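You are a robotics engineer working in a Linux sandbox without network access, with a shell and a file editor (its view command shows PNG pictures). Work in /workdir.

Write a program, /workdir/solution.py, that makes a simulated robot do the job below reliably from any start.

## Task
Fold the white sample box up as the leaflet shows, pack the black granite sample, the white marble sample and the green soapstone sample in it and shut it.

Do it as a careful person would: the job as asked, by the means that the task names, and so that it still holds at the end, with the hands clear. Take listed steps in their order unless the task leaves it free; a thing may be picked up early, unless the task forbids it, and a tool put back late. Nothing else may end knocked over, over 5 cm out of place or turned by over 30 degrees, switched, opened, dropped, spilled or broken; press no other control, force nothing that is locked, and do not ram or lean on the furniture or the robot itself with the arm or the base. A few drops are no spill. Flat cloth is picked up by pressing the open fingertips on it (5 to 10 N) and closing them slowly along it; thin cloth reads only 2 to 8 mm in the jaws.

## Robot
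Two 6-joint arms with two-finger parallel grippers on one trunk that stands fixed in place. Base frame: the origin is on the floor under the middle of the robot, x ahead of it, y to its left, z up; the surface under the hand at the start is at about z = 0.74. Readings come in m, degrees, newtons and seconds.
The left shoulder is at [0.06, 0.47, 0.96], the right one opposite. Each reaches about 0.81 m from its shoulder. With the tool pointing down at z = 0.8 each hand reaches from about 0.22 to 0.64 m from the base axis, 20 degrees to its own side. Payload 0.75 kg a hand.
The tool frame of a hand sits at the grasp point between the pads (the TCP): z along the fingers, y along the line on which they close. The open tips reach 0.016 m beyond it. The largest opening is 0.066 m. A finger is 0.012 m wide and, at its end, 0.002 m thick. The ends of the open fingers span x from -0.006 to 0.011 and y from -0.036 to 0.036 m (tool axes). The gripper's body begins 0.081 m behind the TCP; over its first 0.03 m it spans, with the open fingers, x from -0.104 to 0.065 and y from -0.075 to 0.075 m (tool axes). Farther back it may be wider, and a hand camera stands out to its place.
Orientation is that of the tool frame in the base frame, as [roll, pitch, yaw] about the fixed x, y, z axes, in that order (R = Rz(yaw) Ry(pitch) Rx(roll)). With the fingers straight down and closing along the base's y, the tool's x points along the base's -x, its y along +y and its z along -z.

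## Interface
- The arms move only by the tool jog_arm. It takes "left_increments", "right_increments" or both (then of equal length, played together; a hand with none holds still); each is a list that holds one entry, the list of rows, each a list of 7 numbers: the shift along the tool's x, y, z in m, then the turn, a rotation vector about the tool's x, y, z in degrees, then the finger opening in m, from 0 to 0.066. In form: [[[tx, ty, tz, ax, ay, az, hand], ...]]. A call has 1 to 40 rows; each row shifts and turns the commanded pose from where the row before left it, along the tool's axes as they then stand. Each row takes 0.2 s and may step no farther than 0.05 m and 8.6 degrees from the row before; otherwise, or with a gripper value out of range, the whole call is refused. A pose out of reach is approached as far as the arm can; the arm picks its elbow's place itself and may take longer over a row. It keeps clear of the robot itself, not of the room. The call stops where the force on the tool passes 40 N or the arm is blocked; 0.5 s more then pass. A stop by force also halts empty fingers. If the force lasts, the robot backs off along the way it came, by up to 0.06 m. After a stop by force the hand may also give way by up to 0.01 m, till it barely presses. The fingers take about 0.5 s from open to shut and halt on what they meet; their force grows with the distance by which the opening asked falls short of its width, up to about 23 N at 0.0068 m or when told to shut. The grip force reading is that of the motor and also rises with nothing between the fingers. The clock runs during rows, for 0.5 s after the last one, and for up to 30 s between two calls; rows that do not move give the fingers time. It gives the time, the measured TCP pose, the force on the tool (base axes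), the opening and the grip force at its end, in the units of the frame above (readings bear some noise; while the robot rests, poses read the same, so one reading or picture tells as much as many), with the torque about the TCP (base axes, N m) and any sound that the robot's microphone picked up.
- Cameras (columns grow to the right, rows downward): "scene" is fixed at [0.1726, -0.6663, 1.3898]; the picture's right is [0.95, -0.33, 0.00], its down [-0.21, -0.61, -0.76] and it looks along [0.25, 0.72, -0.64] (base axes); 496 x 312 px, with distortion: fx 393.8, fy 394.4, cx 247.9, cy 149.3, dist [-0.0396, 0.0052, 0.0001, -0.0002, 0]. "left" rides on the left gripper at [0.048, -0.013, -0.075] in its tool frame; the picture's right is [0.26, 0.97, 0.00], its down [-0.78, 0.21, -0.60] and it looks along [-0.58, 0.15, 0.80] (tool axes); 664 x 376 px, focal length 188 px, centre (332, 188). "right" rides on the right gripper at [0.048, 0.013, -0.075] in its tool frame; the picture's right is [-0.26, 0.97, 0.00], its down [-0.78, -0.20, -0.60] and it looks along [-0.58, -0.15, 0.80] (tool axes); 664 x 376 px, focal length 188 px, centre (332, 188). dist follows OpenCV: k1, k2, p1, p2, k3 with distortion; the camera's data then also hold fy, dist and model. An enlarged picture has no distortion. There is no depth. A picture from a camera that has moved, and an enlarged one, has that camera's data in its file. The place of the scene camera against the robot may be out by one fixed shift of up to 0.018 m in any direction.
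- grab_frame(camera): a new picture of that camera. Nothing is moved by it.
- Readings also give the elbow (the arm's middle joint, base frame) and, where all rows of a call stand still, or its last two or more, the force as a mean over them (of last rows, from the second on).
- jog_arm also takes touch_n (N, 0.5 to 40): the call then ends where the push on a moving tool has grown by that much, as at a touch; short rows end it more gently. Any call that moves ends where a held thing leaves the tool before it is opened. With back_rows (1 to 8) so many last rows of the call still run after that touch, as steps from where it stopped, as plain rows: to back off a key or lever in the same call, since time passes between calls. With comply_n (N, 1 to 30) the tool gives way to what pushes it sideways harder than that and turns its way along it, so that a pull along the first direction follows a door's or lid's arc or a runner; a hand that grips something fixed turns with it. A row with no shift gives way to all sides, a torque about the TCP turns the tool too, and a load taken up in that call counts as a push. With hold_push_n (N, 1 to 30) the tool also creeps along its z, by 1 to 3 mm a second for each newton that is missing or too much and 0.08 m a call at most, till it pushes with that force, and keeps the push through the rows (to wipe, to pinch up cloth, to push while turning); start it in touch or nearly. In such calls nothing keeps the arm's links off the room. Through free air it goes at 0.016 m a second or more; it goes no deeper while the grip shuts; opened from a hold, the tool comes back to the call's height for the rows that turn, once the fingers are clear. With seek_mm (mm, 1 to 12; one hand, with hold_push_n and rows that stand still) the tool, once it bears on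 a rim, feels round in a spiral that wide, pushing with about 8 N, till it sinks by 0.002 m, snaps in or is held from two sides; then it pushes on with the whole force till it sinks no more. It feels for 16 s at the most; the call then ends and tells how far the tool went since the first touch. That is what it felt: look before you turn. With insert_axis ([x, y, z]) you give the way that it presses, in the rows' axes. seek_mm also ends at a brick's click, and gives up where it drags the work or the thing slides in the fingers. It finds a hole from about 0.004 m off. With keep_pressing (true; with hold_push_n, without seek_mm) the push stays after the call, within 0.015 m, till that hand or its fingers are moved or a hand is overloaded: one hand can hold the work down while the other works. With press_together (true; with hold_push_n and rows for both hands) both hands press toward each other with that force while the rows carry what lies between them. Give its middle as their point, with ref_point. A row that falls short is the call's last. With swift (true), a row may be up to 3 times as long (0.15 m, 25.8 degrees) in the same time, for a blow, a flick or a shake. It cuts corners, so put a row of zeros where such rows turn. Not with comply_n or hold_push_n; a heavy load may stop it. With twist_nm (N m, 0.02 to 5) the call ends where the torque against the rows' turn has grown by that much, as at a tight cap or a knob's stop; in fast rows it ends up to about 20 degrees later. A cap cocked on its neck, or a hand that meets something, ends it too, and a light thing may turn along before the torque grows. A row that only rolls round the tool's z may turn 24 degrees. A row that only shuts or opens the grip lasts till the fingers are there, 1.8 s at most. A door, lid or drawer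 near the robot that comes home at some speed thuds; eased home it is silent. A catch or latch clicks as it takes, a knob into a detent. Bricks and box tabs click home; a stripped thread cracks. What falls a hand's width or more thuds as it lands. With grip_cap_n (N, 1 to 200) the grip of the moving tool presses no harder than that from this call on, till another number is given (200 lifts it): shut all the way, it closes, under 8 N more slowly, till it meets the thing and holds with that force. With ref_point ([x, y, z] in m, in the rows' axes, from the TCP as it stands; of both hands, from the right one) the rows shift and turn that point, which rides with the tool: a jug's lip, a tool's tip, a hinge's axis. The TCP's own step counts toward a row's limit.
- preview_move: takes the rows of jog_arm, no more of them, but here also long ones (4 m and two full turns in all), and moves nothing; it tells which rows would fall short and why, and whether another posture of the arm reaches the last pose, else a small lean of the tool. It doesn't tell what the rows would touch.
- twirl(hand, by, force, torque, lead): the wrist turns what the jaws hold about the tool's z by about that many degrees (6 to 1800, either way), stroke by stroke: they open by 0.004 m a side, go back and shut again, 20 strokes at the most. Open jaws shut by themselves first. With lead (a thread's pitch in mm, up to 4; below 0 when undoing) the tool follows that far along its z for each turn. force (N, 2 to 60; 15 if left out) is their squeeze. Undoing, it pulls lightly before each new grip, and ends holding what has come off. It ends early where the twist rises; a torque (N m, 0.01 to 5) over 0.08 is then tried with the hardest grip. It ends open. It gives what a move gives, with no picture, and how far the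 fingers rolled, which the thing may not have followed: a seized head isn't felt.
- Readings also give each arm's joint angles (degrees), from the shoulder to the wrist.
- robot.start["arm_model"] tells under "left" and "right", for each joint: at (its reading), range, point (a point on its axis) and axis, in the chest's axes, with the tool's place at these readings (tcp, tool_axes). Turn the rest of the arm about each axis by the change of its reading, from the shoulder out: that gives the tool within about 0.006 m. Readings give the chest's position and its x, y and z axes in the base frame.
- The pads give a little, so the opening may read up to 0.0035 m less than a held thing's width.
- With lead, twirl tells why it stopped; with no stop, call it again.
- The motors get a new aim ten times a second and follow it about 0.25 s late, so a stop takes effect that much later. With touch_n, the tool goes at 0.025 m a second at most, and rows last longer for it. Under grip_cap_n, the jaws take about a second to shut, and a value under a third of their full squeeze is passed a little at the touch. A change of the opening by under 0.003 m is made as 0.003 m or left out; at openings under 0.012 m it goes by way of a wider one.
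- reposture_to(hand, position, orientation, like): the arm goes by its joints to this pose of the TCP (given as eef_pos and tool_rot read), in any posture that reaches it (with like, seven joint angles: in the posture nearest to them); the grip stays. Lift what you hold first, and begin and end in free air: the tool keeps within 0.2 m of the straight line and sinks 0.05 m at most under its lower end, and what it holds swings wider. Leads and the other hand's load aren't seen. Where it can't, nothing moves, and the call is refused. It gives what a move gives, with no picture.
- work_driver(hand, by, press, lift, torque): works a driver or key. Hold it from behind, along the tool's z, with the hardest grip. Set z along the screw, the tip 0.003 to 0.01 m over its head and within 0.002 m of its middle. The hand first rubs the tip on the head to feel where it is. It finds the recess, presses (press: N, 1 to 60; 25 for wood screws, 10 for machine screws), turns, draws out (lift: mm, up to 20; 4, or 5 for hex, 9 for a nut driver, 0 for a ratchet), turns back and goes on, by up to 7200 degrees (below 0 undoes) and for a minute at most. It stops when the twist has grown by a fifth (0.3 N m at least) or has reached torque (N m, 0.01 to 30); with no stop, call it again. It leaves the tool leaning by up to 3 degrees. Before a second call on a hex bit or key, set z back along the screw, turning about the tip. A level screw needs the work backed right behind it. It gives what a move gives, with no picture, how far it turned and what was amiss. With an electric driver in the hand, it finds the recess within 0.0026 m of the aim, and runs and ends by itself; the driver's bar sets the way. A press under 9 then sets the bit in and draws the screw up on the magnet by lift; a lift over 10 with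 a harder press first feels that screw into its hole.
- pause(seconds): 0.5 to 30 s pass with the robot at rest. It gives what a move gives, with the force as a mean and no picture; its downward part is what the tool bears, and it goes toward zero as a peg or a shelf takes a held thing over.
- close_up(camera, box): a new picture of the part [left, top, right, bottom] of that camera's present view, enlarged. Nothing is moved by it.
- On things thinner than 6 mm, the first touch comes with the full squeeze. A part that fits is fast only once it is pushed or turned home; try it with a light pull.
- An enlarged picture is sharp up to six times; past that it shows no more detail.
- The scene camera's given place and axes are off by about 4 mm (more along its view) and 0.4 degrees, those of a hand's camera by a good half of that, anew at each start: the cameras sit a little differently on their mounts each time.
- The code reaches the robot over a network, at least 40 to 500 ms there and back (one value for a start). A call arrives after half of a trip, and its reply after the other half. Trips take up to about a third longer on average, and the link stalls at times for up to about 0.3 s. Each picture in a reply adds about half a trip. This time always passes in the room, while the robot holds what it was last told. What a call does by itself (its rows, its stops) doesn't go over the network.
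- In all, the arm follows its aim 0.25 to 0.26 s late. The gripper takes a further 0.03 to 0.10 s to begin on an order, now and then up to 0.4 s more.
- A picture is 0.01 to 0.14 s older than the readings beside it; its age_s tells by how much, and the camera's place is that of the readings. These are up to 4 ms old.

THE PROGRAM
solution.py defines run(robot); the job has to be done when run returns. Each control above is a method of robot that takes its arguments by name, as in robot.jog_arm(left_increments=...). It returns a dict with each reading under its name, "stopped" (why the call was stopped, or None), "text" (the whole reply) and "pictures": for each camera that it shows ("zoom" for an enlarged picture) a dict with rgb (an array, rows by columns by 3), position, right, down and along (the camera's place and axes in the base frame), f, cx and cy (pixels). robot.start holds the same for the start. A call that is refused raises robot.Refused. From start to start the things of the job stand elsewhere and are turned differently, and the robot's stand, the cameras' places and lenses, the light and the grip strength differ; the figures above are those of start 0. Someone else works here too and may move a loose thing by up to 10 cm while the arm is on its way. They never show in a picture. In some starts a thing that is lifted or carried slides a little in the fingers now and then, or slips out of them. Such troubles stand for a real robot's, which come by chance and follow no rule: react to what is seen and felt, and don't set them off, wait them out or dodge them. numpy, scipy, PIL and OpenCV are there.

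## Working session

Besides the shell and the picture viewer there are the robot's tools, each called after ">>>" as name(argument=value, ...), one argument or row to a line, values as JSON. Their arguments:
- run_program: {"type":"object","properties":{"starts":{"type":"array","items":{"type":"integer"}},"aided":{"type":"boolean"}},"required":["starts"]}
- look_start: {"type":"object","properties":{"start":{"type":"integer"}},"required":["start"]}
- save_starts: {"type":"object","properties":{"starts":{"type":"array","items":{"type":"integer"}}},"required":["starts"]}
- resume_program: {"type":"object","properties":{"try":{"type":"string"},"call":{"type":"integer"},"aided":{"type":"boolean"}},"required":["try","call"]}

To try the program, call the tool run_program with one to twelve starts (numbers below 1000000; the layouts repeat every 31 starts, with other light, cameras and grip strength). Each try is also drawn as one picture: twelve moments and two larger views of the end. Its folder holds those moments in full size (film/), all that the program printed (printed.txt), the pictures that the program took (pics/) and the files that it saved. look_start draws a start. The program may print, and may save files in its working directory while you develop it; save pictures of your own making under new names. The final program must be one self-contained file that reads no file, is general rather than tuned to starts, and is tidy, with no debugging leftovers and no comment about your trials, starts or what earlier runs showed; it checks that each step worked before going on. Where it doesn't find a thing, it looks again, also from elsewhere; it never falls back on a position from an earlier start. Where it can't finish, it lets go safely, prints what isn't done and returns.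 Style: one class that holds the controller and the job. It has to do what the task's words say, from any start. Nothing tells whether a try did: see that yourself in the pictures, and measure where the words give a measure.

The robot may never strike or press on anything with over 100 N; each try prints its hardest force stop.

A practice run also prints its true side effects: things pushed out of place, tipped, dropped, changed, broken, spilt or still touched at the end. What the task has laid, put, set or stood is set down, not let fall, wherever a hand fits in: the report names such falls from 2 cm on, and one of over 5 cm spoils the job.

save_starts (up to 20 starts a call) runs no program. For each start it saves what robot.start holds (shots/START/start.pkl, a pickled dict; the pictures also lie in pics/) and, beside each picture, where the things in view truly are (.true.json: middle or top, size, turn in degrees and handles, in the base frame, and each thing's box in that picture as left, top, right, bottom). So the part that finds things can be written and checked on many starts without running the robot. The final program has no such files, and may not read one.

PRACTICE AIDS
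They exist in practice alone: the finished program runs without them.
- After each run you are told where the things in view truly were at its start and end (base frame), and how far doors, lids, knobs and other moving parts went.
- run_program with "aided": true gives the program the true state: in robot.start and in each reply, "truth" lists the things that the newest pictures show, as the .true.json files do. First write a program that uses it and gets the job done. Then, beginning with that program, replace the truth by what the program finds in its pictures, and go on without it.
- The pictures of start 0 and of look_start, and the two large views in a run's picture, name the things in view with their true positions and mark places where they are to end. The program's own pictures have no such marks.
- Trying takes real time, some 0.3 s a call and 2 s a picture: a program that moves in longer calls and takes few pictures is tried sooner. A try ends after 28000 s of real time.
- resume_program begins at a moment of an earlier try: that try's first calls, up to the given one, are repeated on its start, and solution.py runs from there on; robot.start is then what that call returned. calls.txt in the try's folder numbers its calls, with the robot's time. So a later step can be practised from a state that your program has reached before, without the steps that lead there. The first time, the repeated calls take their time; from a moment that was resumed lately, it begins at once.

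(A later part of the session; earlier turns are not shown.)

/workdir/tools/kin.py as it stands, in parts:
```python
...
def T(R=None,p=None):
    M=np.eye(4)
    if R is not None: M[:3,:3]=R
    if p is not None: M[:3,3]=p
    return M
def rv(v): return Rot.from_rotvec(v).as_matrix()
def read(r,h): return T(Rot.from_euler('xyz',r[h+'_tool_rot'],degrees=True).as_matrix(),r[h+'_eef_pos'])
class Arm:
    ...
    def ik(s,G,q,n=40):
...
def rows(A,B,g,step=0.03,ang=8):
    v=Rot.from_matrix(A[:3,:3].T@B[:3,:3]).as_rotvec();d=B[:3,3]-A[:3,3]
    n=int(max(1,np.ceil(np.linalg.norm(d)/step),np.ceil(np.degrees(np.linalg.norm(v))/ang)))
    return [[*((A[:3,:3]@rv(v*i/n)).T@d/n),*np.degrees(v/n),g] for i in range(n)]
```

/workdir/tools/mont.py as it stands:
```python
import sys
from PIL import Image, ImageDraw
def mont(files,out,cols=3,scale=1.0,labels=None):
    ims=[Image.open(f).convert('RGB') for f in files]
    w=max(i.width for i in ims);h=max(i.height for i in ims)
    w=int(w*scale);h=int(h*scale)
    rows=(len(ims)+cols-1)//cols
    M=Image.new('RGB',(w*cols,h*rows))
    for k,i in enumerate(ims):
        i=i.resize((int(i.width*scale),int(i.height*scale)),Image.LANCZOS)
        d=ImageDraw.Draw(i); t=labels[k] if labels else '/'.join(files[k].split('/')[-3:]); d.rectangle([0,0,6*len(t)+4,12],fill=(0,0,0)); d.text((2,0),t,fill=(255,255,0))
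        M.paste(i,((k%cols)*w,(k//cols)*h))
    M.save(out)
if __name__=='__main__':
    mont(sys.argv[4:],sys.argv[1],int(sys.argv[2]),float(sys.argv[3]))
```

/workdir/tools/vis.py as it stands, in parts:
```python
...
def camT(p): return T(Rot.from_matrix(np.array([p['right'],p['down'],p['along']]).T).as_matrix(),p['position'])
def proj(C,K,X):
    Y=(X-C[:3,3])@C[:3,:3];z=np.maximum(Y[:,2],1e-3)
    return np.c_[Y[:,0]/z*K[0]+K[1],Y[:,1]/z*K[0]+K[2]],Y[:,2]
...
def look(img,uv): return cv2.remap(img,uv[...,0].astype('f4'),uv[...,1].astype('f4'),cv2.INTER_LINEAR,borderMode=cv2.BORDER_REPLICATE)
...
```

```bash
cd /workdir; cat > tools/e2.py <<'E'
import pickle
def run(robot):
    D=np.diag([-1.,1,-1]);log=[];r=robot.start
    cmd={h:read(r,h) for h in ('left','right')}
    def go(h,G,g=0.066,step=.03,tag=''):
        nonlocal r
        rr=rows(cmd[h],G,g,step)
        r=robot.jog_arm(**{h+'_increments':[rr]});cmd[h]=G
        log.append(dict(h=h,G=G,r=r,tag=tag))
    c=robot.start['pictures']['scene']
    go('left',T(D,[0.35,0.5,1.0]))
    p=np.array([0.42,-0.12,0.92]);v=p-D[:,2]*0.05-c['position'];v/=np.linalg.norm(v)
    z=np.array([0,0,-1.]);z-=v*(z@v);z/=np.linalg.norm(z)
    for roll,g in ((0,.066),(0,0),(90,0),(90,.066)):
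        y=v;R=np.array([np.cross(y,z),y,z]).T@rv([0,0,np.radians(-roll)])
        go('right',T(R,p),g);go('right',T(R,p),g)
        for dz,w in ((0.035,60),(0.09,130)):
            d=p-z*dz-c['position']
            u=d@c['right']/(d@c['along'])*c['f']+c['cx'];w2=d@c['down']/(d@c['along'])*c['f']+c['cy']
            r2=robot.close_up(camera='scene',box=[int(u-w),int(w2-w*.63),int(u+w),int(w2+w*.63)])
            log.append(dict(pic=r2['pictures']['zoom'],M=read(r,'right'),g=g))
    P=np.array([0.42,0.0,0.80]);go('right',T(D,P),0)
    for ax in (2,0,1):
        for d in (4,4,4,-4,-4,-4,-4,-4,4,4):
            P=P.copy();P[ax]+=d/1000;go('right',T(D,P),0,.004,'s')
    pickle.dump((robot.start,log),open('log.pkl','wb'))
E
cat tools/kin.py tools/e2.py > solution.py
```

```text
(no output)
```

>>> run_program(
  starts=[9],
)

```text
start 9: the program ran to its end; ended at 44 s after 48 calls; force stops 0; side effects: none; picture: runs/009_start9/film.png
truly, at the start (base frame, m): white sample box middle [0.417, 0.181, 0.741], turned 170.0 degrees; black granite sample middle [0.429, 0.393, 0.749], turned 86.0 degrees; white sample box inside top [0.417, 0.179, 0.743], turned 170.0 degrees; white marble sample middle [0.576, 0.423, 0.749], turned 166.0 degrees; green soapstone sample middle [0.381, -0.205, 0.749], turned 68.0 degrees; white sample box right lid wing middle [0.263, 0.019, 0.741], turned to 0.0 degrees (shut 90.0, open 0.0); white sample box right back ear middle [0.269, 0.111, 0.741], turned to 0.0 degrees (shut 90.0, open 0.0); white sample box lid middle [0.386, 0.0, 0.741], turned to -0.0 degrees (shut 90.0, open 0.0); white sample box back wall middle [0.401, 0.088, 0.741], turned to -0.0 degrees (shut 90.0, open 0.0); white sample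 box lid flap middle [0.372, -0.083, 0.741], turned to 0.0 degrees (shut 90.0, open 0.0); white sample box right side middle [0.285, 0.204, 0.741], turned to 0.0 degrees (shut 90.0, open 0.0); white sample box inner wall middle [0.441, 0.324, 0.741], turned to 0.0 degrees (shut 90.0, open 0.0); white sample box wall top middle [0.437, 0.3, 0.741], turned to -0.0 degrees (shut 90.0, open 0.0); white sample box front wall middle [0.433, 0.274, 0.741], turned to -0.0 degrees (shut 90.0, open 0.0); white sample box left lid wing middle [0.508, -0.023, 0.741], turned to 0.0 degrees (shut 90.0, open 0.0); white sample box right front ear middle [0.301, 0.299, 0.741], turned to -0.0 degrees (shut 90.0, open 0.0)
truly, at the end (base frame, m): white sample box middle [0.417, 0.181, 0.741], turned 170.0 degrees; black granite sample middle [0.429, 0.393, 0.749], turned 86.0 degrees; white sample box inside top [0.417, 0.179, 0.743], turned 170.0 degrees; white marble sample middle [0.576, 0.423, 0.749], turned 166.0 degrees; green soapstone sample middle [0.381, -0.205, 0.749], turned 68.0 degrees; white sample box lid flap middle [0.372, -0.083, 0.741], turned to 0.0 degrees (shut 90.0, open 0.0); white sample box lid middle [0.386, 0.0, 0.741], turned to -0.0 degrees (shut 90.0, open 0.0); white sample box left lid wing middle [0.508, -0.023, 0.741], turned to 0.0 degrees (shut 90.0, open 0.0); white sample box right lid wing middle [0.263, 0.019, 0.741], turned to 0.0 degrees (shut 90.0, open 0.0); white sample box back wall middle [0.401, 0.088, 0.741], turned to -0.0 degrees (shut 90.0, open 0.0); white sample box left back ear middle [0.533, 0.066, 0.741], turned to 0.0 degrees (shut 90.0, open 0.0); white sample box right back ear middle [0.269, 0.111, 0.741], turned to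 0.0 degrees (shut 90.0, open 0.0); white sample box inner wall middle [0.441, 0.324, 0.741], turned to 0.0 degrees (shut 90.0, open 0.0); white sample box right front ear middle [0.301, 0.299, 0.741], turned to -0.0 degrees (shut 90.0, open 0.0); white sample box wall top middle [0.437, 0.3, 0.741], turned to -0.0 degrees (shut 90.0, open 0.0); white sample box left side middle [0.549, 0.158, 0.741], turned to 0.0 degrees (shut 90.0, open 0.0)
truly, parts that move: white sample box right lid wing turns from 90 (shut) to 0 (open) degrees: 0 at the start, 0 to 0 on the way, 0 at the end; white sample box right back ear turns from 90 (shut) to 0 (open) degrees: 0 at the start, 0 to 0 on the way, 0 at the end; white sample box lid turns from 90 (shut) to 0 (open) degrees: -0 at the start, -0 to -0 on the way, -0 at the end; white sample box back wall turns from 90 (shut) to 0 (open) degrees: -0 at the start, -0 to -0 on the way, -0 at the end; white sample box lid flap turns from 90 (shut) to 0 (open) degrees: 0 at the start, 0 to 0 on the way, 0 at the end; white sample box right side turns from 90 (shut) to 0 (open) degrees: 0 at the start, 0 to 0 on the way, 0 at the end; white sample box inner wall turns from 90 (shut) to 0 (open) degrees: 0 at the start, 0 to 0 on the way, 0 at the end; white sample box wall top turns from 90 (shut) to 0 (open) degrees: -0 at the start, -0 to -0 on the way, -0 at the end
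```

```bash
cd /workdir; d=$(ls -d runs/* | tail -1); python3 - <<E
import sys,pickle;sys.path.insert(0,'tools')
from vis import *
np.set_printoptions(precision=2,suppress=True,linewidth=200)
st,log=pickle.load(open('$d/log.pkl','rb'))
arm=Arm(st['arm_model']['right']);pq=None
ims=[];k=0
for L in log:
    if 'pic' in L:
        c=L['pic'];M=L['M'];S=5 if k%2==0 else 2.2;n=500
        a,b=np.meshgrid((np.arange(n)-n/2)/S/1000,(np.arange(n)-n+ (25*S))/S/1000)
        X=np.stack([a,0*a,b] if k<4 else [0*a,a,b],-1).reshape(-1,3)@M[:3,:3].T+M[:3,3]
        uv=proj(camT(c),(c['f'],c['cx']-.5,c['cy']-.5),X)[0].reshape(n,n,2)
        im=(255*(look(c['rgb'],uv)/255)**.6).astype('u1').copy()
        g=10 if k%2==0 else 20
        for t in range(-200,201,g):
            col=(255,0,0) if t==0 else (0,160,255)
            x=int(n/2+t*S);y=int(n-25*S+t*S)
            for t2 in range(-200,201,g):
                cv2.circle(im,(x,int(n-25*S+t2*S)),1,(255,0,0) if t==0 or t2==0 else (0,200,255),-1)
        ims.append(im);k+=1
    elif L['tag']=='s':
        r=L['r'];M=read(r,'right');q,_=arm.ik(M,np.radians(r['right_joint angles'])[J]);qc,_=arm.ik(L['G'],q)
        print((L['G'][:3,3]*1000).round(0),((M-L['G'])[:3,3]*1000).round(1),'mv',None if pq is None else np.degrees(qc-pq).round(1),'dq',np.degrees(qc-q).round(1),r['right_wrist_force'],r['t']);pq=qc
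cv2.imwrite('view/a.png',np.vstack([np.hstack(ims[0::2]),np.hstack(ims[1::2])])[...,::-1])
E
```

```text
[420.   0. 804.] [-17.1 -92.8 116.7] mv None dq [ -0.8   5.7 -12.3  17.9  -7.2  88.1] [-5.2, -8.4, -3.1] 16.4
[420.   0. 808.] [-17.  -92.8 112.7] mv [-0.   0.   0.  -0.  -0.6 -0. ] dq [ -0.8   6.2 -13.3  17.7  -7.2  87.9] [-5.6, -8.4, -3.2] 17.2
[420.   0. 812.] [-19.6 -96.1 101.7] mv [ -0.   -7.3  31.6  -0.  -34.   -0. ] dq [ -0.8  -0.6  15.4  17.5 -40.6  87.7] [3.3, 3.7, -4.3] 18.2
[420.   0. 808.] [-20.4 -97.  103. ] mv [ 0.   0.2  0.3  0.  -0.5 -0. ] dq [ -0.8  -0.5  15.3  17.5 -41.2  87.6] [6.7, 10.6, -2.2] 19.3
[420.   0. 804.] [-21.4 -98.4 103.2] mv [  0.    7.1 -31.9   0.   35.1   0. ] dq [ -0.8   8.6 -21.4  16.9  -3.6  86.7] [11.7, 14.7, -0.5] 20.4
[420.   0. 800.] [ -22.5 -100.2  104.8] mv [ -0.   -6.6  32.4  -0.  -36.1  -0. ] dq [ -0.8   3.8   7.1  16.6 -37.6  86.1] [12.5, 17.7, -0.5] 21.4
[420.   0. 796.] [ -21.9 -101.6  104.7] mv [  0.    6.6 -32.4   0.   37.2   0. ] dq [ -0.6  10.9 -27.2  16.4   0.9  85.9] [13.9, 18.1, -0.3] 22.4
[420.   0. 792.] [ -22.5 -104.   105.1] mv [0.  0.  0.  0.  0.5 0. ] dq [ -0.5  12.3 -30.5  16.2   3.4  85.3] [12.5, 18.1, 0.2] 23.4
[420.   0. 796.] [ -22.6 -102.8  111.1] mv [-0.   0.   0.  -0.  -0.5 -0. ] dq [ -0.5  12.4 -28.7  16.2   1.4  85.2] [-8.3, -9.0, -2.8] 24.4
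[420.   0. 800.] [ -21.2 -100.6  115.6] mv [ -0.   -6.6  32.4  -0.  -37.2  -0. ] dq [ -0.5   4.9   7.3  16.5 -37.9  85.6] [-11.4, -15.1, -1.3] 25.4
[424.   0. 800.] [-24.  -98.8 113.9] mv [ -0.3   6.6 -32.4   0.   34.4  -0.3] dq [ -0.8  10.  -22.6  16.5  -4.6  85.4] [-10.4, -13.8, -1.1] 26.4
[428.   0. 800.] [-26.6 -96.5 111.3] mv [ -0.3  -4.   27.3  -0.  -31.8  -0.3] dq [ -1.1   3.4   9.4  16.9 -38.5  85.7] [-8.0, -11.6, 0.1] 27.4
[432.   0. 800.] [-28.7 -94.3 109.9] mv [ -0.3   4.  -27.3   0.   26.7  -0.3] dq [ -1.4   4.6 -12.5  17.4 -13.8  86.2] [-5.5, -7.4, -1.1] 28.4
[428.   0. 800.] [-27.  -97.9 100.7] mv [0.3 0.  0.  0.  2.6 0.3] dq [ -1.1   7.  -19.5  16.9  -8.2  85.9] [10.9, 14.5, -1.3] 29.4
[424.   0. 800.] [ -24.5 -100.3  102.4] mv [  0.3  -5.4  30.   -0.  -30.7   0.3] dq [ -0.8   4.2   5.9  16.6 -36.8  85.8] [12.1, 18.0, -0.4] 30.4
[420.   0. 800.] [ -21.8 -102.5  104.7] mv [  0.3   5.4 -30.    0.   35.5   0.3] dq [ -0.5  11.2 -27.1  16.5  -0.1  85.9] [14.1, 17.1, -0.4] 31.4
[416.   0. 800.] [ -19.  -104.9  106.2] mv [0.3 0.  0.  0.  2.1 0.3] dq [ -0.2  12.8 -29.8  16.4   3.2  86. ] [13.7, 17.4, 0.1] 32.5
[412.   0. 800.] [ -15.6 -108.4  107.6] mv [  0.3  -8.7  36.6  -0.  -40.9   0.3] dq [  0.3   5.7   4.   16.3 -36.5  86.1] [13.3, 17.8, 0.2] 33.5
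[416.   0. 800.] [ -18.5 -106.5  116.6] mv [ -0.3   8.7 -36.6   0.   40.9  -0.3] dq [ -0.   14.5 -30.9  16.2   3.5  85.7] [-11.2, -15.4, -1.8] 34.5
[420.   0. 800.] [ -21.2 -104.1  115.5] mv [-0.3  0.   0.  -0.  -2.1 -0.3] dq [ -0.3  13.2 -28.5  16.3   0.4  85.5] [-12.7, -15.0, -1.4] 35.5
[420.   4. 800.] [ -22.4 -108.9  108.6] mv [ 0.2  0.   0.  -0.  -3.   0.2] dq [ -0.1  13.  -29.6  16.2  -2.   85.4] [10.7, 13.5, 1.3] 36.3
[420.   8. 800.] [ -26.1 -112.4  104.6] mv [ 0.2  0.   0.  -0.  -3.3  0.2] dq [ -0.2  13.3 -31.1  15.9  -4.7  85.1] [14.3, 16.9, -0.7] 37.2
[420.  12. 800.] [ -30.4 -116.2  103.8] mv [ 0.2  0.   0.  -0.  -3.5  0.2] dq [ -0.4  14.4 -33.4  15.6  -7.1  84.6] [9.1, 12.1, -2.4] 38.2
[420.   8. 800.] [ -29.5 -110.7  111.5] mv [-0.2  0.   0.   0.   3.5 -0.2] dq [ -0.6  14.6 -32.1  15.7  -4.4  84.4] [-8.9, -10.5, -2.5] 39.0
[420.   4. 800.] [ -27.3 -105.8  115.5] mv [-0.2  0.   0.   0.   3.3 -0.2] dq [ -0.7  14.3 -30.6  15.9  -1.8  84.7] [-11.5, -16.0, -2.4] 40.0
[420.   0. 800.] [ -22.7 -102.   115.2] mv [-0.2  0.   0.   0.   3.  -0.2] dq [ -0.6  12.9 -27.9  16.3   0.1  85.3] [-11.7, -15.2, -1.8] 40.8
[420.  -4. 800.] [-18.4 -98.2 115.3] mv [ -0.2  -8.   35.3  -0.  -38.1  -0.3] dq [ -0.5   3.3  10.4  16.7 -39.3  85.9] [-11.6, -14.4, -2.2] 41.6
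[420.  -8. 800.] [-15.1 -95.  116.6] mv [ -0.2   8.  -35.3   0.   43.4  -0.2] dq [ -0.4  10.2 -22.4  17.1   2.9  86.5] [-10.8, -13.3, -1.5] 42.4
[420.  -4. 800.] [ -16.2 -100.6  103.9] mv [  0.2  -8.   35.3  -0.  -43.4   0.2] dq [ -0.2   1.9  10.6  16.8 -39.2  86.5] [11.5, 14.8, -1.4] 43.2
[420.   0. 800.] [ -18.6 -105.2  104. ] mv [  0.2   8.  -35.3   0.   38.1   0.3] dq [ -0.1  11.1 -27.   16.5  -0.1  85.9] [14.7, 17.8, -0.5] 44.0
```

View /workdir/view/a.png

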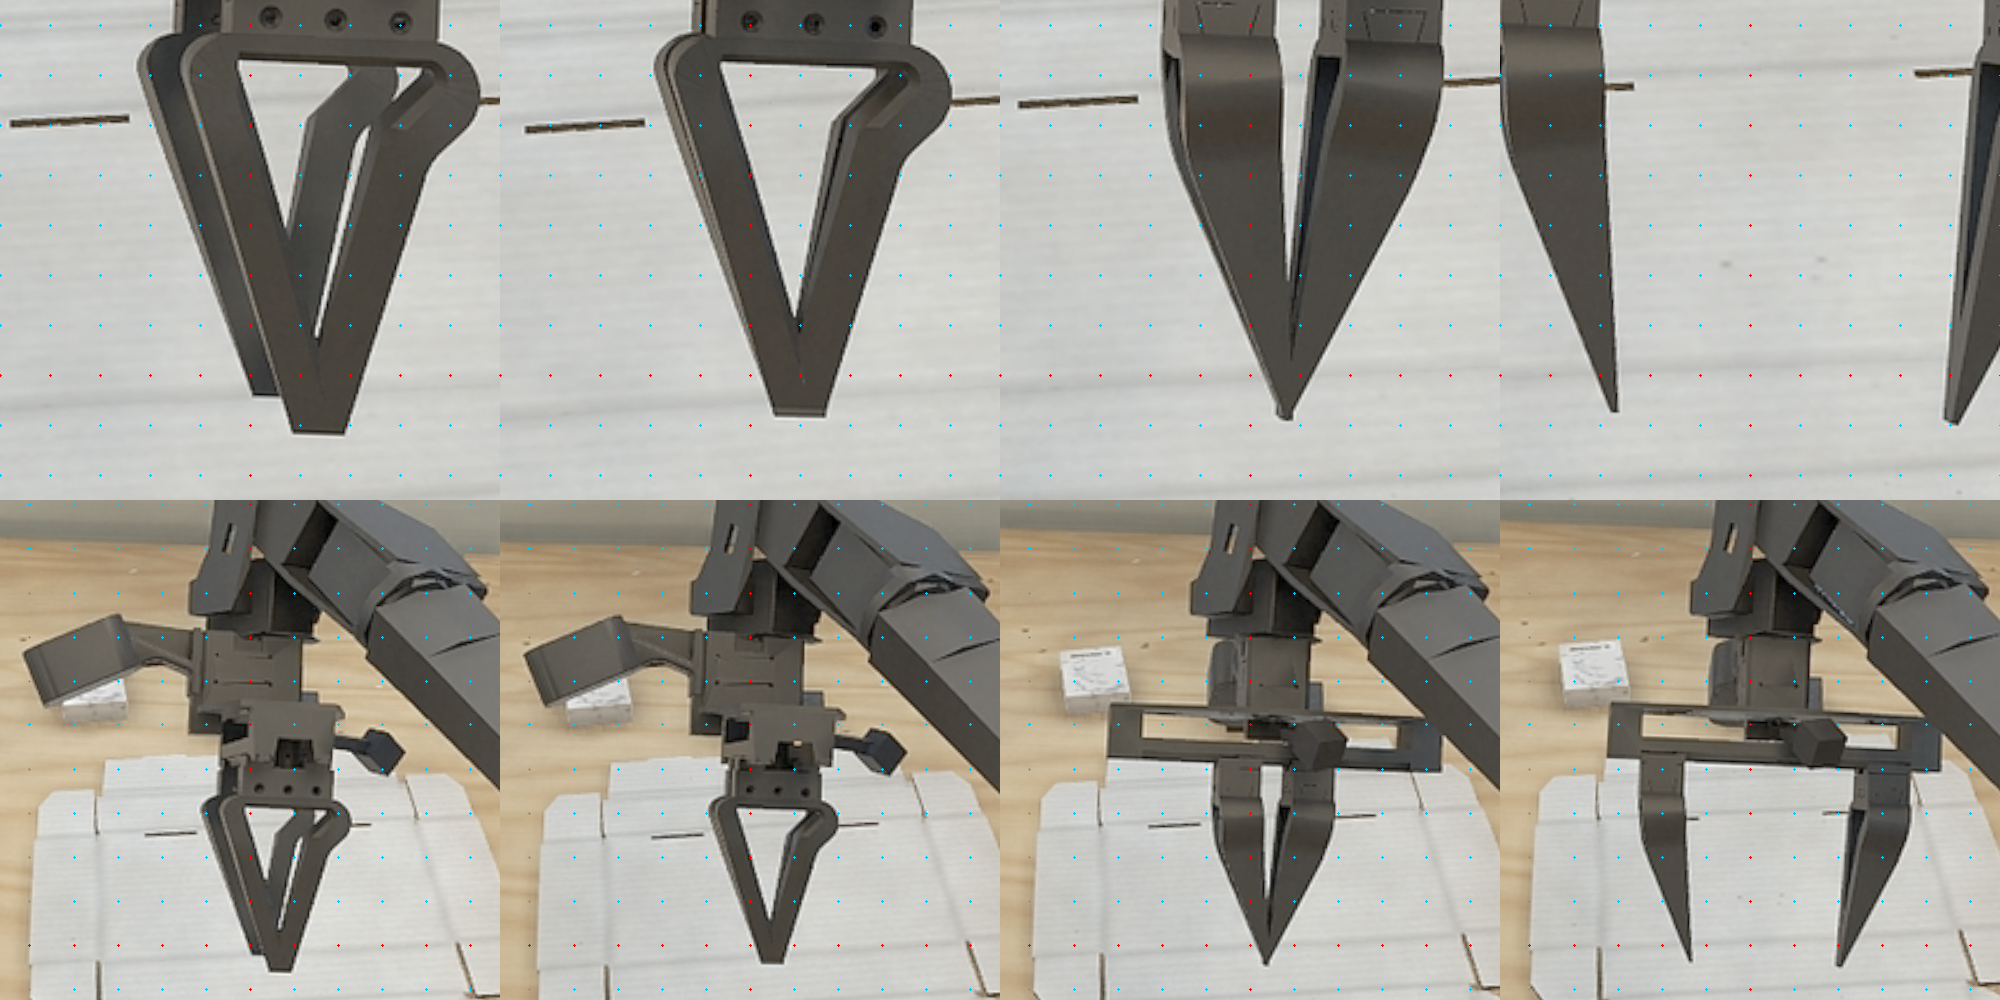

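```bash
cd /workdir; python3 - <<E
import sys,pickle;sys.path.insert(0,'tools')
from vis import *
np.set_printoptions(precision=2,suppress=True,linewidth=200)
st,log=pickle.load(open('runs/009_start9/log.pkl','rb'))
n=0
for L in log:
    if 'r' in L and n<11:
        n+=1;r=L['r'];print(r['stopped'],[l for l in r['text'].split('\n') if not l.startswith(('left_','right_','chest','t:'))],r['right_joint angles'],((read(r,L['h'])-L['G'])[:3,3]*1000).round(1))
E
python3 - <<'E'
import sys,pickle;sys.path.insert(0,'/workdir/tools')
from vis import *
np.set_printoptions(precision=2,suppress=True,linewidth=200)
# fingertip corners from start pictures
for h in ('left','right'):
    ims=[]
    for s in range(31):
        p=pickle.load(open(f'/workdir/shots/{s}/start.pkl','rb'))['pictures'][h]['rgb']
        ims.append((p.max(2)<70).astype('f4'))
    m=np.mean(ims,0);cv2.imwrite(f'/workdir/view/m_{h}.png',(m*255).astype('u1'))
E
python3 tools/mont.py view/a.png 2 1.0 view/m_left.png view/m_right.png
```

```text
None ["left joints allow a turn about the tool's z of: [160.0, -180.0]"] [65.2, 41.2, 0.0, 49.8, 0.1, 90.4, 64.6] [ 3.  -1.4 -2.5]
None ['right hand out of reach, approached as far as the arm can: row 7 (row 7: joint 5 at its end (1 is at the shoulder); short by 0.025 m and 5.0 degrees)', "right joints allow a turn about the tool's z of: [120.0, -220.0]"] [53.3, 61.6, 0.0, 19.7, -19.1, 124.9, 51.3] [-19.1  18.4   5.3]
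None ["right joints allow a turn about the tool's z of: [120.0, -220.0]"] [53.3, 61.6, 0.0, 19.6, -19.1, 124.9, 51.3] [-18.9  18.6   5.5]
None ["right joints allow a turn about the tool's z of: [120.0, -220.0]"] [53.3, 62.8, 0.0, 17.3, -19.5, 124.6, 50.5] [-14.6  21.9   3.6]
None ["right joints allow a turn about the tool's z of: [120.0, -220.0]"] [53.3, 62.8, 0.0, 17.3, -19.5, 124.6, 50.5] [-14.6  21.9   3.6]
None ["right joints allow a turn about the tool's z of: [210.0, -130.0]"] [53.3, 62.7, 0.0, 18.6, -19.4, 124.8, -39.0] [-16.8  19.7  -0.1]
None ["right joints allow a turn about the tool's z of: [210.0, -130.0]"] [53.3, 62.7, 0.0, 18.5, -19.4, 124.8, -39.1] [-16.8  19.7  -0.2]
None ["right joints allow a turn about the tool's z of: [210.0, -130.0]"] [53.3, 62.6, 0.0, 19.3, -19.3, 124.9, -39.1] [-18.2  18.2  -2.1]
None ["right joints allow a turn about the tool's z of: [210.0, -130.0]"] [53.3, 62.6, 0.0, 19.3, -19.3, 124.9, -39.1] [-18.2  18.2  -2. ]
None ['right hand out of reach, approached as far as the arm can: row 1 (row 1: joint 5 at its end (1 is at the shoulder); short by 0.008 m and 4.0 degrees)', "right joints allow a turn about the tool's z of: [210.0, -140.0]"] [53.3, 63.2, 0.0, 17.3, -17.6, 124.6, -35.4] [-18.6 -95.2 118.8]
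None ["right joints allow a turn about the tool's z of: [0.0, 0.0]"] [53.3, 63.6, 0.0, 15.7, -17.7, 124.7, -35.3] [-17.1 -92.8 116.7]
```

View /workdir/view/a.png

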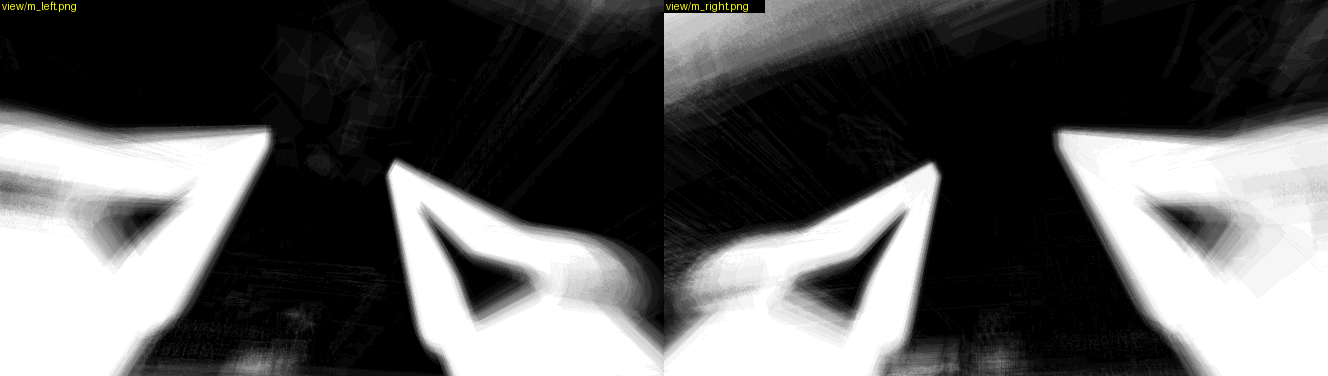

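```bash
cd /workdir
python3 - <<'E'
import sys,pickle,json;sys.path.insert(0,'/workdir/tools')
from vis import *
def pr(c,X):
    Y=(X-c['position'])@np.array([c['right'],c['down'],c['along']]).T;z=np.maximum(Y[:,2],.01);x=Y[:,0]/z;y=Y[:,1]/z;r=x*x+y*y;k=c['dist']
    f=1+k[0]*r+k[1]*r*r
    return np.c_[x*f*c['f']+c['cx'],y*f*c['fy']+c['cy']]
ims=[]
for s in (9,14,22,29,3,4,6,16):
    c=pickle.load(open(f'shots/{s}/start.pkl','rb'))['pictures']['scene']
    im=cv2.resize(c['rgb'],None,fx=1,fy=1).copy()
    y=np.linspace(-.5,.6,45)
    for x,z,col in ((.2,.74,(255,0,0)),(.2,.84,(0,255,0)),(.6,.74,(0,0,255))):
        for u in pr(c,np.c_[y*0+x,y,y*0+z]): cv2.circle(im,tuple(u.round().astype(int)),1,col,-1)
    ims.append(im)
cv2.imwrite('view/a.png',np.vstack([np.hstack(ims[:4]),np.hstack(ims[4:])])[...,::-1])
for s in range(31):
    T={}
    for c in ['scene','left','right']:
        for t in json.load(open(f'shots/{s}/pics/000_{c}.true.json'))['things']: T[t['name']]=t
    if 'leaflet' in T: print(s,T['leaflet'])
E
```

```text
3 {'name': 'leaflet', 'centre': [0.698, 0.13, 0.873], 'size': [0.42, 0.193, 0.265], 'yaw': -97.0, 'tilt': 0, 'foot_top_z': [0.74, 1.005], 'box': [352, 191, 542, 326]}
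4 {'name': 'leaflet', 'centre': [0.637, 0.223, 0.873], 'size': [0.42, 0.193, 0.265], 'yaw': -82.0, 'tilt': 0, 'foot_top_z': [0.74, 1.005], 'box': [338, 209, 535, 376]}
```

View /workdir/view/a.png

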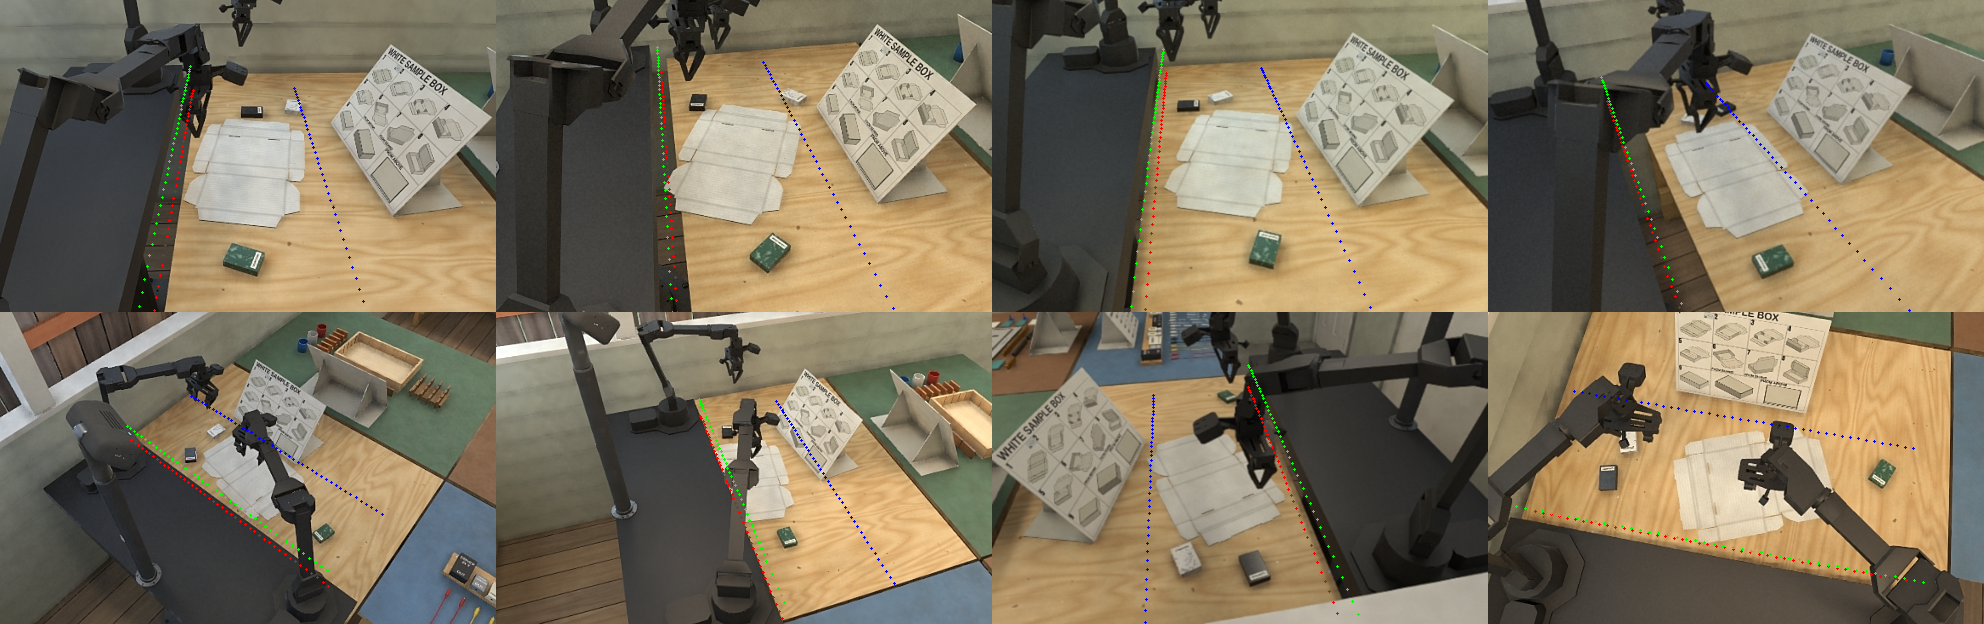

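```bash
cd /workdir; cat > tools/e3.py <<'E'
import pickle
def run(robot):
    D=np.diag([-1.,1,-1]);log=[];r=robot.start
    cmd={h:read(r,h) for h in ('left','right')}
    def go(h,G,g=0.066,step=.03,tag='',**k):
        nonlocal r
        rr=rows(cmd[h],G,g,step)
        r=robot.jog_arm(**{h+'_increments':[rr]},**k);cmd[h]=G
        log.append(dict(h=h,G=G,r=r,tag=tag))
    go('left',T(D,[0.35,0.4,1.0]))
    P=np.array([0.42,-0.10,0.79]);go('right',T(D,P+[0,0,.05]),0);go('right',T(D,P),0)
    def d(x,y,z,tag,step=.004,**k):
        nonlocal P
        P=P+np.array([x,y,z])/1000;go('right',T(D,P),0,step,tag,**k)
    for ax in (2,0,1):
        for m in (20,3,3,-3,-3,-3,-3,-20,3,3,3):
            d(*(np.eye(3)[ax]*m),'s')
    for i in range(3): d(0,0,-10,'down')
    for i in range(10): d(0,0,-3,'press')
    d(0,0,40,'up')
    d(0,0,-40,'touch',touch_n=4)
    d(0,0,0,'still')
    d(0,0,30,'up')
    d(0,0,-25,'down')
    go('right',T(D,P),0,tag='hold',hold_push_n=10)
    rr=[[0]*7]*15
    r=robot.jog_arm(right_increments=[rr],hold_push_n=10,keep_pressing=True);log.append(dict(h='right',G=cmd['right'],r=r,tag='keep'))
    r=robot.pause(seconds=1);log.append(dict(h='right',G=cmd['right'],r=r,tag='pause'))
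    d(0,0,30,'up')
    pickle.dump((robot.start,log),open('log.pkl','wb'))
E
cat tools/kin.py tools/e3.py > solution.py
```

```text
(no output)
```

>>> run_program(
  starts=[24],
)

```text
start 24: the program ran to its end; ended at 65 s after 58 calls; force stops 0; side effects: none; picture: runs/010_start24/film.png
truly, at the start (base frame, m): white sample box middle [0.364, 0.029, 0.741], turned 175.0 degrees; black granite sample middle [0.51, 0.432, 0.749], turned 108.0 degrees; white sample box inside top [0.364, 0.028, 0.743], turned 175.0 degrees; white marble sample middle [0.31, 0.36, 0.749], turned -32.0 degrees; green soapstone sample middle [0.312, -0.338, 0.749], turned -59.0 degrees; white sample box inner wall middle [0.377, 0.174, 0.741], turned to 0.0 degrees (shut 90.0, open 0.0); white sample box wall top middle [0.375, 0.149, 0.741], turned to -0.0 degrees (shut 90.0, open 0.0); white sample box front wall middle [0.373, 0.123, 0.741], turned to -0.0 degrees (shut 90.0, open 0.0); white sample box right back ear middle [0.222, -0.052, 0.741], turned to 0.0 degrees (shut 90.0, open 0.0); white sample box back wall middle [0.356, -0.065, 0.741], turned to -0.0 degrees (shut 90.0, open 0.0); white sample box right side middle [0.23, 0.041, 0.741], turned to 0.0 degrees (shut 90.0, open 0.0); white sample box left front ear middle [0.506, 0.114, 0.741], turned to -0.0 degrees (shut 90.0, open 0.0); white sample box right front ear middle [0.239, 0.138, 0.741], turned to -0.0 degrees (shut 90.0, open 0.0); white sample box right lid wing middle [0.224, -0.145, 0.741], turned to 0.0 degrees (shut 90.0, open 0.0); white sample box lid middle [0.348, -0.153, 0.741], turned to -0.0 degrees (shut 90.0, open 0.0); white sample box left back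 ear middle [0.489, -0.076, 0.741], turned to 0.0 degrees (shut 90.0, open 0.0)
truly, at the end (base frame, m): white sample box middle [0.366, 0.031, 0.742], turned 174.0 degrees; black granite sample middle [0.51, 0.432, 0.749], turned 108.0 degrees; white sample box inside top [0.365, 0.029, 0.743], turned 174.0 degrees; white marble sample middle [0.31, 0.36, 0.749], turned -32.0 degrees; white sample box left back ear middle [0.49, -0.075, 0.742], turned to 0.0 degrees (shut 90.0, open 0.0); white sample box back wall middle [0.356, -0.063, 0.742], turned to -0.0 degrees (shut 90.0, open 0.0); white sample box left lid wing middle [0.471, -0.166, 0.742], turned to 0.0 degrees (shut 90.0, open 0.0); white sample box lid middle [0.348, -0.151, 0.742], turned to 0.0 degrees (shut 90.0, open 0.0); white sample box left side middle [0.499, 0.018, 0.742], turned to 0.0 degrees (shut 90.0, open 0.0); white sample box lid flap middle [0.34, -0.236, 0.742], turned to -0.0 degrees (shut 90.0, open 0.0); white sample box right back ear middle [0.223, -0.049, 0.742], turned to 0.0 degrees (shut 90.0, open 0.0); white sample box right lid wing middle [0.224, -0.142, 0.742], turned to 0.0 degrees (shut 90.0, open 0.0); white sample box front wall middle [0.375, 0.125, 0.742], turned to 0.0 degrees (shut 90.0, open 0.0); white sample box left front ear middle [0.508, 0.114, 0.742], turned to 0.0 degrees (shut 90.0, open 0.0); white sample box right side middle [0.232, 0.044, 0.742], turned to 0.0 degrees (shut 90.0, open 0.0); white sample box wall top middle [0.377, 0.151, 0.742], turned to 0.0 degrees (shut 90.0, open 0.0)
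truly, parts that move: white sample box inner wall turns from 90 (shut) to 0 (open) degrees: 0 at the start, 0 to 0 on the way, 0 at the end; white sample box wall top turns from 90 (shut) to 0 (open) degrees: -0 at the start, -0 to -0 on the way, 0 at the end; white sample box front wall turns from 90 (shut) to 0 (open) degrees: -0 at the start, -0 to -0 on the way, 0 at the end; white sample box right back ear turns from 90 (shut) to 0 (open) degrees: 0 at the start, 0 to 0 on the way, 0 at the end; white sample box back wall turns from 90 (shut) to 0 (open) degrees: -0 at the start, -0.1 to -0 on the way, -0 at the end; white sample box right side turns from 90 (shut) to 0 (open) degrees: 0 at the start, 0 to 0 on the way, 0 at the end; white sample box left front ear turns from 90 (shut) to 0 (open) degrees: -0 at the start, -0 to -0 on the way, 0 at the end; white sample box right front ear turns from 90 (shut) to 0 (open) degrees: -0 at the start, -0 to -0 on the way, -0 at the end
```

```bash
cd /workdir; d=$(ls -d runs/* | tail -1); python3 - <<E
import sys,pickle;sys.path.insert(0,'tools')
from vis import *
np.set_printoptions(precision=2,suppress=True,linewidth=200)
st,log=pickle.load(open('$d/log.pkl','rb'))
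arm=Arm(st['arm_model']['right']);pq=None
f=lambda v,p=1:' '.join('%5.*f'%(p,x) for x in v)
for L in log[2:]:
        r=L['r'];M=read(r,'right');q,_=arm.ik(M,np.radians(r['right_joint angles'])[J]);qc,_=arm.ik(L['G'],q)
        print(L['tag'][:5],f(L['G'][:3,3]*1000,0),'|',f((M-L['G'])[:3,3]*1000),'|mv','' if pq is None else f(np.degrees(q-pq)[[0,1,2,4]]),'|dq',f(np.degrees(qc-q)),'|',f(r['right_wrist_force'],0),r['stopped'] or '',*[l for l in r['text'].split('\n') if not l.startswith(('left','right_','chest','t:','right joints'))]);pq=q
E
```

```text
   420  -100   790 |   0.0   4.1   8.8 |mv  |dq  -0.2   0.9   0.1  -0.2  -0.1  -0.3 |     0     2     4 
s   420  -100   810 |  -5.1  -1.4 -11.6 |mv  -0.0   0.0   0.0   2.1 |dq  -0.2  -1.0  -0.5  -0.3   0.3  -0.3 |    -0     1    -6 
s   420  -100   813 |  -4.7  -1.1 -12.5 |mv  -0.0  -0.1  -0.2   0.3 |dq  -0.2  -1.2  -0.4  -0.3   0.4  -0.3 |     2     2    -4 
s   420  -100   816 |  -5.1  -1.4 -12.3 |mv   0.0  -0.4   0.1   0.3 |dq  -0.2  -1.1  -0.6  -0.3   0.4  -0.3 |     0     1    -4 
s   420  -100   813 |  -4.6  -1.0  -9.1 |mv  -0.0   0.0  -0.1  -0.1 |dq  -0.2  -0.8  -0.4  -0.3   0.1  -0.3 |     3     4    -4 
s   420  -100   810 |  -3.6   0.3  -5.8 |mv   0.0  -0.0  -0.1  -0.4 |dq  -0.2  -0.5  -0.2  -0.3   0.1  -0.3 |    -0     0    -2 
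s   420  -100   807 |  -2.7   1.1  -2.8 |mv  -0.0  -0.0   0.0  -0.4 |dq  -0.2  -0.2  -0.1  -0.3   0.1  -0.2 |    -0    -1    -1 
s   420  -100   804 |  -1.4   2.2   0.1 |mv   0.0   0.0   0.0  -0.5 |dq  -0.2   0.0  -0.1  -0.2   0.2  -0.3 |     4     3     1 
s   420  -100   784 |   0.2   3.9   6.5 |mv  -0.0   1.3   0.5  -2.5 |dq  -0.2   0.8  -0.1  -0.3   0.3  -0.2 |     0    -0     3 
s   420  -100   787 |  -0.4   3.1   3.5 |mv  -0.0  -0.0   0.0   0.3 |dq  -0.2   0.5  -0.1  -0.3   0.4  -0.2 |    -0    -0     1 
s   420  -100   790 |  -1.3   2.0   0.5 |mv  -0.0   0.0  -0.0   0.4 |dq  -0.2   0.1  -0.2  -0.3   0.3  -0.2 |    -1    -1     1 
s   420  -100   793 |  -2.1   1.1  -2.6 |mv  -0.0  -0.0   0.1   0.2 |dq  -0.1  -0.1  -0.3  -0.3   0.4  -0.2 |     2     3    -2 
s   440  -100   793 |  -4.6   3.1   2.4 |mv  -1.2   2.0  -4.9   2.7 |dq  -0.5   0.6  -0.8  -0.3   0.4  -0.3 |    -9    -8     2 
s   443  -100   793 |  -3.6   3.9   1.7 |mv  -0.2   0.8  -1.3   0.6 |dq  -0.5   0.3  -0.3  -0.3   0.2  -0.3 |    -9    -7     2 
s   446  -100   793 |  -3.7   2.8   1.0 |mv  -0.3   0.4  -0.6   0.3 |dq  -0.4   0.4  -0.6  -0.4   0.4  -0.3 |   -10    -9     2 
s   443  -100   793 |  -0.4   3.0   1.0 |mv   0.0   0.0  -0.0  -0.1 |dq  -0.2  -0.1   0.4  -0.3  -0.0  -0.1 |     0     2     2 
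s   440  -100   793 |   0.9   1.5  -2.2 |mv  -0.0  -0.0   0.7  -0.5 |dq   0.1  -0.5   0.5  -0.4   0.0   0.2 |     5     5     0 
s   437  -100   793 |   1.4  -1.2  -6.5 |mv  -0.0  -0.0   1.0  -0.5 |dq   0.3  -0.9   0.4  -0.4   0.1   0.3 |     8     8    -3 
s   434  -100   793 |   1.1  -1.7  -9.0 |mv   0.2  -0.0   0.6  -0.2 |dq   0.3  -1.3   0.6  -0.3  -0.0   0.3 |    12     9    -4 
s   414  -100   793 |   0.9  -1.5  -8.2 |mv   1.6  -2.8   5.3  -2.6 |dq   0.3  -1.2   0.5  -0.3   0.1   0.2 |     9     9    -5 
s   417  -100   793 |  -2.6  -1.9  -8.1 |mv  -0.0   0.0  -0.0   0.2 |dq   0.1  -0.8  -0.2  -0.3   0.2   0.0 |    -1    -2    -2 
s   420  -100   793 |  -4.4  -0.7  -6.2 |mv  -0.0  -0.1  -0.3   0.1 |dq  -0.2  -0.3  -0.7  -0.3   0.5  -0.2 |    -4    -2    -2 
s   423  -100   793 |  -3.8   2.3  -1.3 |mv  -0.1   0.0  -1.1   0.5 |dq  -0.4   0.1  -0.4  -0.3   0.3  -0.3 |    -7    -6     1 
s   423   -80   793 |   0.8  -2.1   1.3 |mv   0.8   2.4  -5.2   2.5 |dq   0.3   0.5  -0.8  -0.3   0.5   0.4 |    -7    -9     2 
s   423   -77   793 |   0.3  -1.4   1.4 |mv   0.3   0.5  -1.0   0.6 |dq   0.3   0.5  -0.6  -0.4   0.4   0.2 |    -9   -10     2 
s   423   -74   793 |   0.5  -2.1   2.0 |mv   0.2   0.3  -0.7   0.3 |dq   0.3   0.7  -0.9  -0.3   0.5   0.2 |    -8   -10     3 
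s   423   -77   793 |   0.8   1.9   2.3 |mv   0.1   0.1  -0.2  -0.0 |dq   0.0   0.1   0.2  -0.3   0.1  -0.1 |     3     3     1 
s   423   -80   793 |  -1.4   2.4  -1.4 |mv  -0.0  -0.0   0.8  -0.4 |dq  -0.2  -0.3   0.3  -0.3   0.0  -0.2 |     6     6    -1 
s   423   -83   793 |  -3.3   3.1  -5.3 |mv  -0.0  -0.0   0.9  -0.6 |dq  -0.4  -0.7   0.3  -0.3   0.2  -0.2 |     7     9    -2 
s   423   -86   793 |  -4.0   2.2  -8.9 |mv  -0.2  -0.0   0.8  -0.4 |dq  -0.4  -1.1   0.3  -0.3   0.1  -0.2 |     9    10    -4 
s   423  -106   793 |  -4.5   3.3  -9.0 |mv  -1.4  -2.7   5.3  -2.6 |dq  -0.5  -1.2   0.4  -0.3   0.1  -0.4 |     8    10    -4 
s   423  -103   793 |  -4.9  -0.2  -8.9 |mv  -0.0  -0.0   0.1   0.1 |dq  -0.3  -0.8  -0.4  -0.3   0.3  -0.2 |     1     1    -4 
s   423  -100   793 |  -3.4  -1.8  -6.0 |mv  -0.0  -0.1  -0.5   0.4 |dq   0.0  -0.3  -0.7  -0.4   0.4   0.2 |    -3    -3    -1 
s   423   -97   793 |  -1.2  -2.5  -2.9 |mv   0.0   0.1  -0.8   0.4 |dq   0.2   0.0  -0.7  -0.3   0.4   0.3 |    -4    -6    -1 
down   423   -97   783 |  -0.1  -1.2   2.1 |mv   0.0   0.5   0.0  -1.0 |dq   0.2   0.5  -0.5  -0.3   0.2   0.1 |    -8    -8     2 
down   423   -97   773 |   1.1  -0.3   3.4 |mv  -0.1   1.0  -0.1  -1.1 |dq   0.2   0.5  -0.2  -0.4   0.1   0.2 |    -5    -6     2 
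down   423   -97   763 |   1.3   0.2   3.8 |mv   0.1   1.1  -0.0  -1.1 |dq   0.2   0.5  -0.2  -0.3   0.1   0.2 |    -5    -6     3 
press   423   -97   760 |   1.4   0.2   3.0 |mv  -0.0   0.4  -0.0  -0.4 |dq   0.2   0.4  -0.1  -0.3   0.2   0.2 |    -5    -6     4 
press   423   -97   757 |   1.5   0.2   3.2 |mv  -0.0   0.3  -0.0  -0.3 |dq   0.2   0.4  -0.1  -0.3   0.1   0.2 |    -5    -6     2 
press   423   -97   754 |   1.5   0.8   4.5 |mv   0.0   0.2   0.0  -0.3 |dq   0.2   0.6  -0.1  -0.3   0.2   0.1 |    -4    -6     3 
press   423   -97   751 |   1.6   0.9   7.4 |mv  -0.0   0.0  -0.1   0.0 |dq   0.2   0.9  -0.1  -0.3  -0.2   0.1 |    -8    -8     7 
press   423   -97   748 |   1.9   1.1  10.4 |mv  -0.0  -0.0   0.1  -0.2 |dq   0.2   1.2  -0.2  -0.3  -0.3   0.1 |    -7    -9    12 
press   423   -97   745 |   2.2   1.1  13.5 |mv  -0.0   0.0  -0.1   0.1 |dq   0.2   1.6  -0.1  -0.3  -0.7   0.2 |    -8   -10    14 
press   423   -97   742 |   3.1   1.8  16.2 |mv  -0.0   0.1  -0.1  -0.2 |dq   0.2   1.8  -0.0  -0.4  -0.8   0.3 |    -9   -10    17 
press   423   -97   739 |   3.6   2.7  19.2 |mv   0.0   0.1  -0.2  -0.0 |dq   0.2   2.1   0.1  -0.4  -1.1   0.2 |   -10   -11    22 
press   423   -97   736 |   4.7   3.7  22.4 |mv   0.0   0.0  -0.1  -0.3 |dq   0.2   2.4   0.2  -0.3  -1.1   0.2 |    -9   -11    24 
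press   423   -97   733 |   5.3   4.6  25.2 |mv   0.0   0.0  -0.0  -0.3 |dq   0.2   2.7   0.1  -0.3  -1.1   0.1 |   -10   -10    26 
up   423   -97   773 |  -0.4  -0.9  -9.9 |mv   0.0  -0.6   0.0   2.8 |dq   0.1  -1.3   0.3  -0.3   0.4   0.1 |    10     8    -5 
touch   423   -97   733 |   2.9   2.3  25.3 |mv  -0.0   0.5   0.1  -2.0 |dq   0.2   2.8  -0.0  -0.3  -1.9   0.1 |     4     4     3 stopped in row 8 (right hand): the force on the tool changed by as much as was asked; the commanded pose now lies on the row's line, as far along as the tool got stopped in row 8 (right hand): the force on the tool changed by as much as was asked; the commanded pose now lies on the row's line, as far along as the tool got
still   423   -97   733 |   3.0   2.5  25.3 |mv   0.0  -0.1   0.1  -0.2 |dq   0.1   2.8  -0.1  -0.3  -1.7   0.1 |     3     4     1 
up   423   -97   763 |  -0.5  -0.8  15.0 |mv   0.0  -2.2   0.0   3.4 |dq   0.1   1.6   0.1  -0.3  -2.0   0.1 |     3     3    -4 
down   423   -97   738 |   3.7   3.6  31.4 |mv  -0.0   0.9   0.1  -2.8 |dq   0.1   3.5  -0.2  -0.4  -1.9   0.1 |    -3    -2     2 
hold   423   -97   738 |   3.7   3.4  27.1 |mv   0.0   0.5  -0.0  -0.4 |dq   0.1   3.0  -0.1  -0.3  -1.5   0.1 |    -4    -4     3 
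keep   423   -97   738 |   4.9   4.4  20.5 |mv  -0.0   0.8  -0.2  -0.9 |dq   0.1   2.2   0.1  -0.3  -0.6   0.1 |    -5    -5    12 
pause   423   -97   738 |   4.9   4.5  20.5 |mv   0.0   0.0  -0.0   0.0 |dq   0.1   2.2   0.1  -0.3  -0.6   0.1 |    -5    -5    12 
up   423   -97   768 |   0.6   0.3  -1.4 |mv  -0.0  -1.0   0.1   2.5 |dq   0.2  -0.2   0.1  -0.4   0.2   0.2 |     8     7    -6 
```

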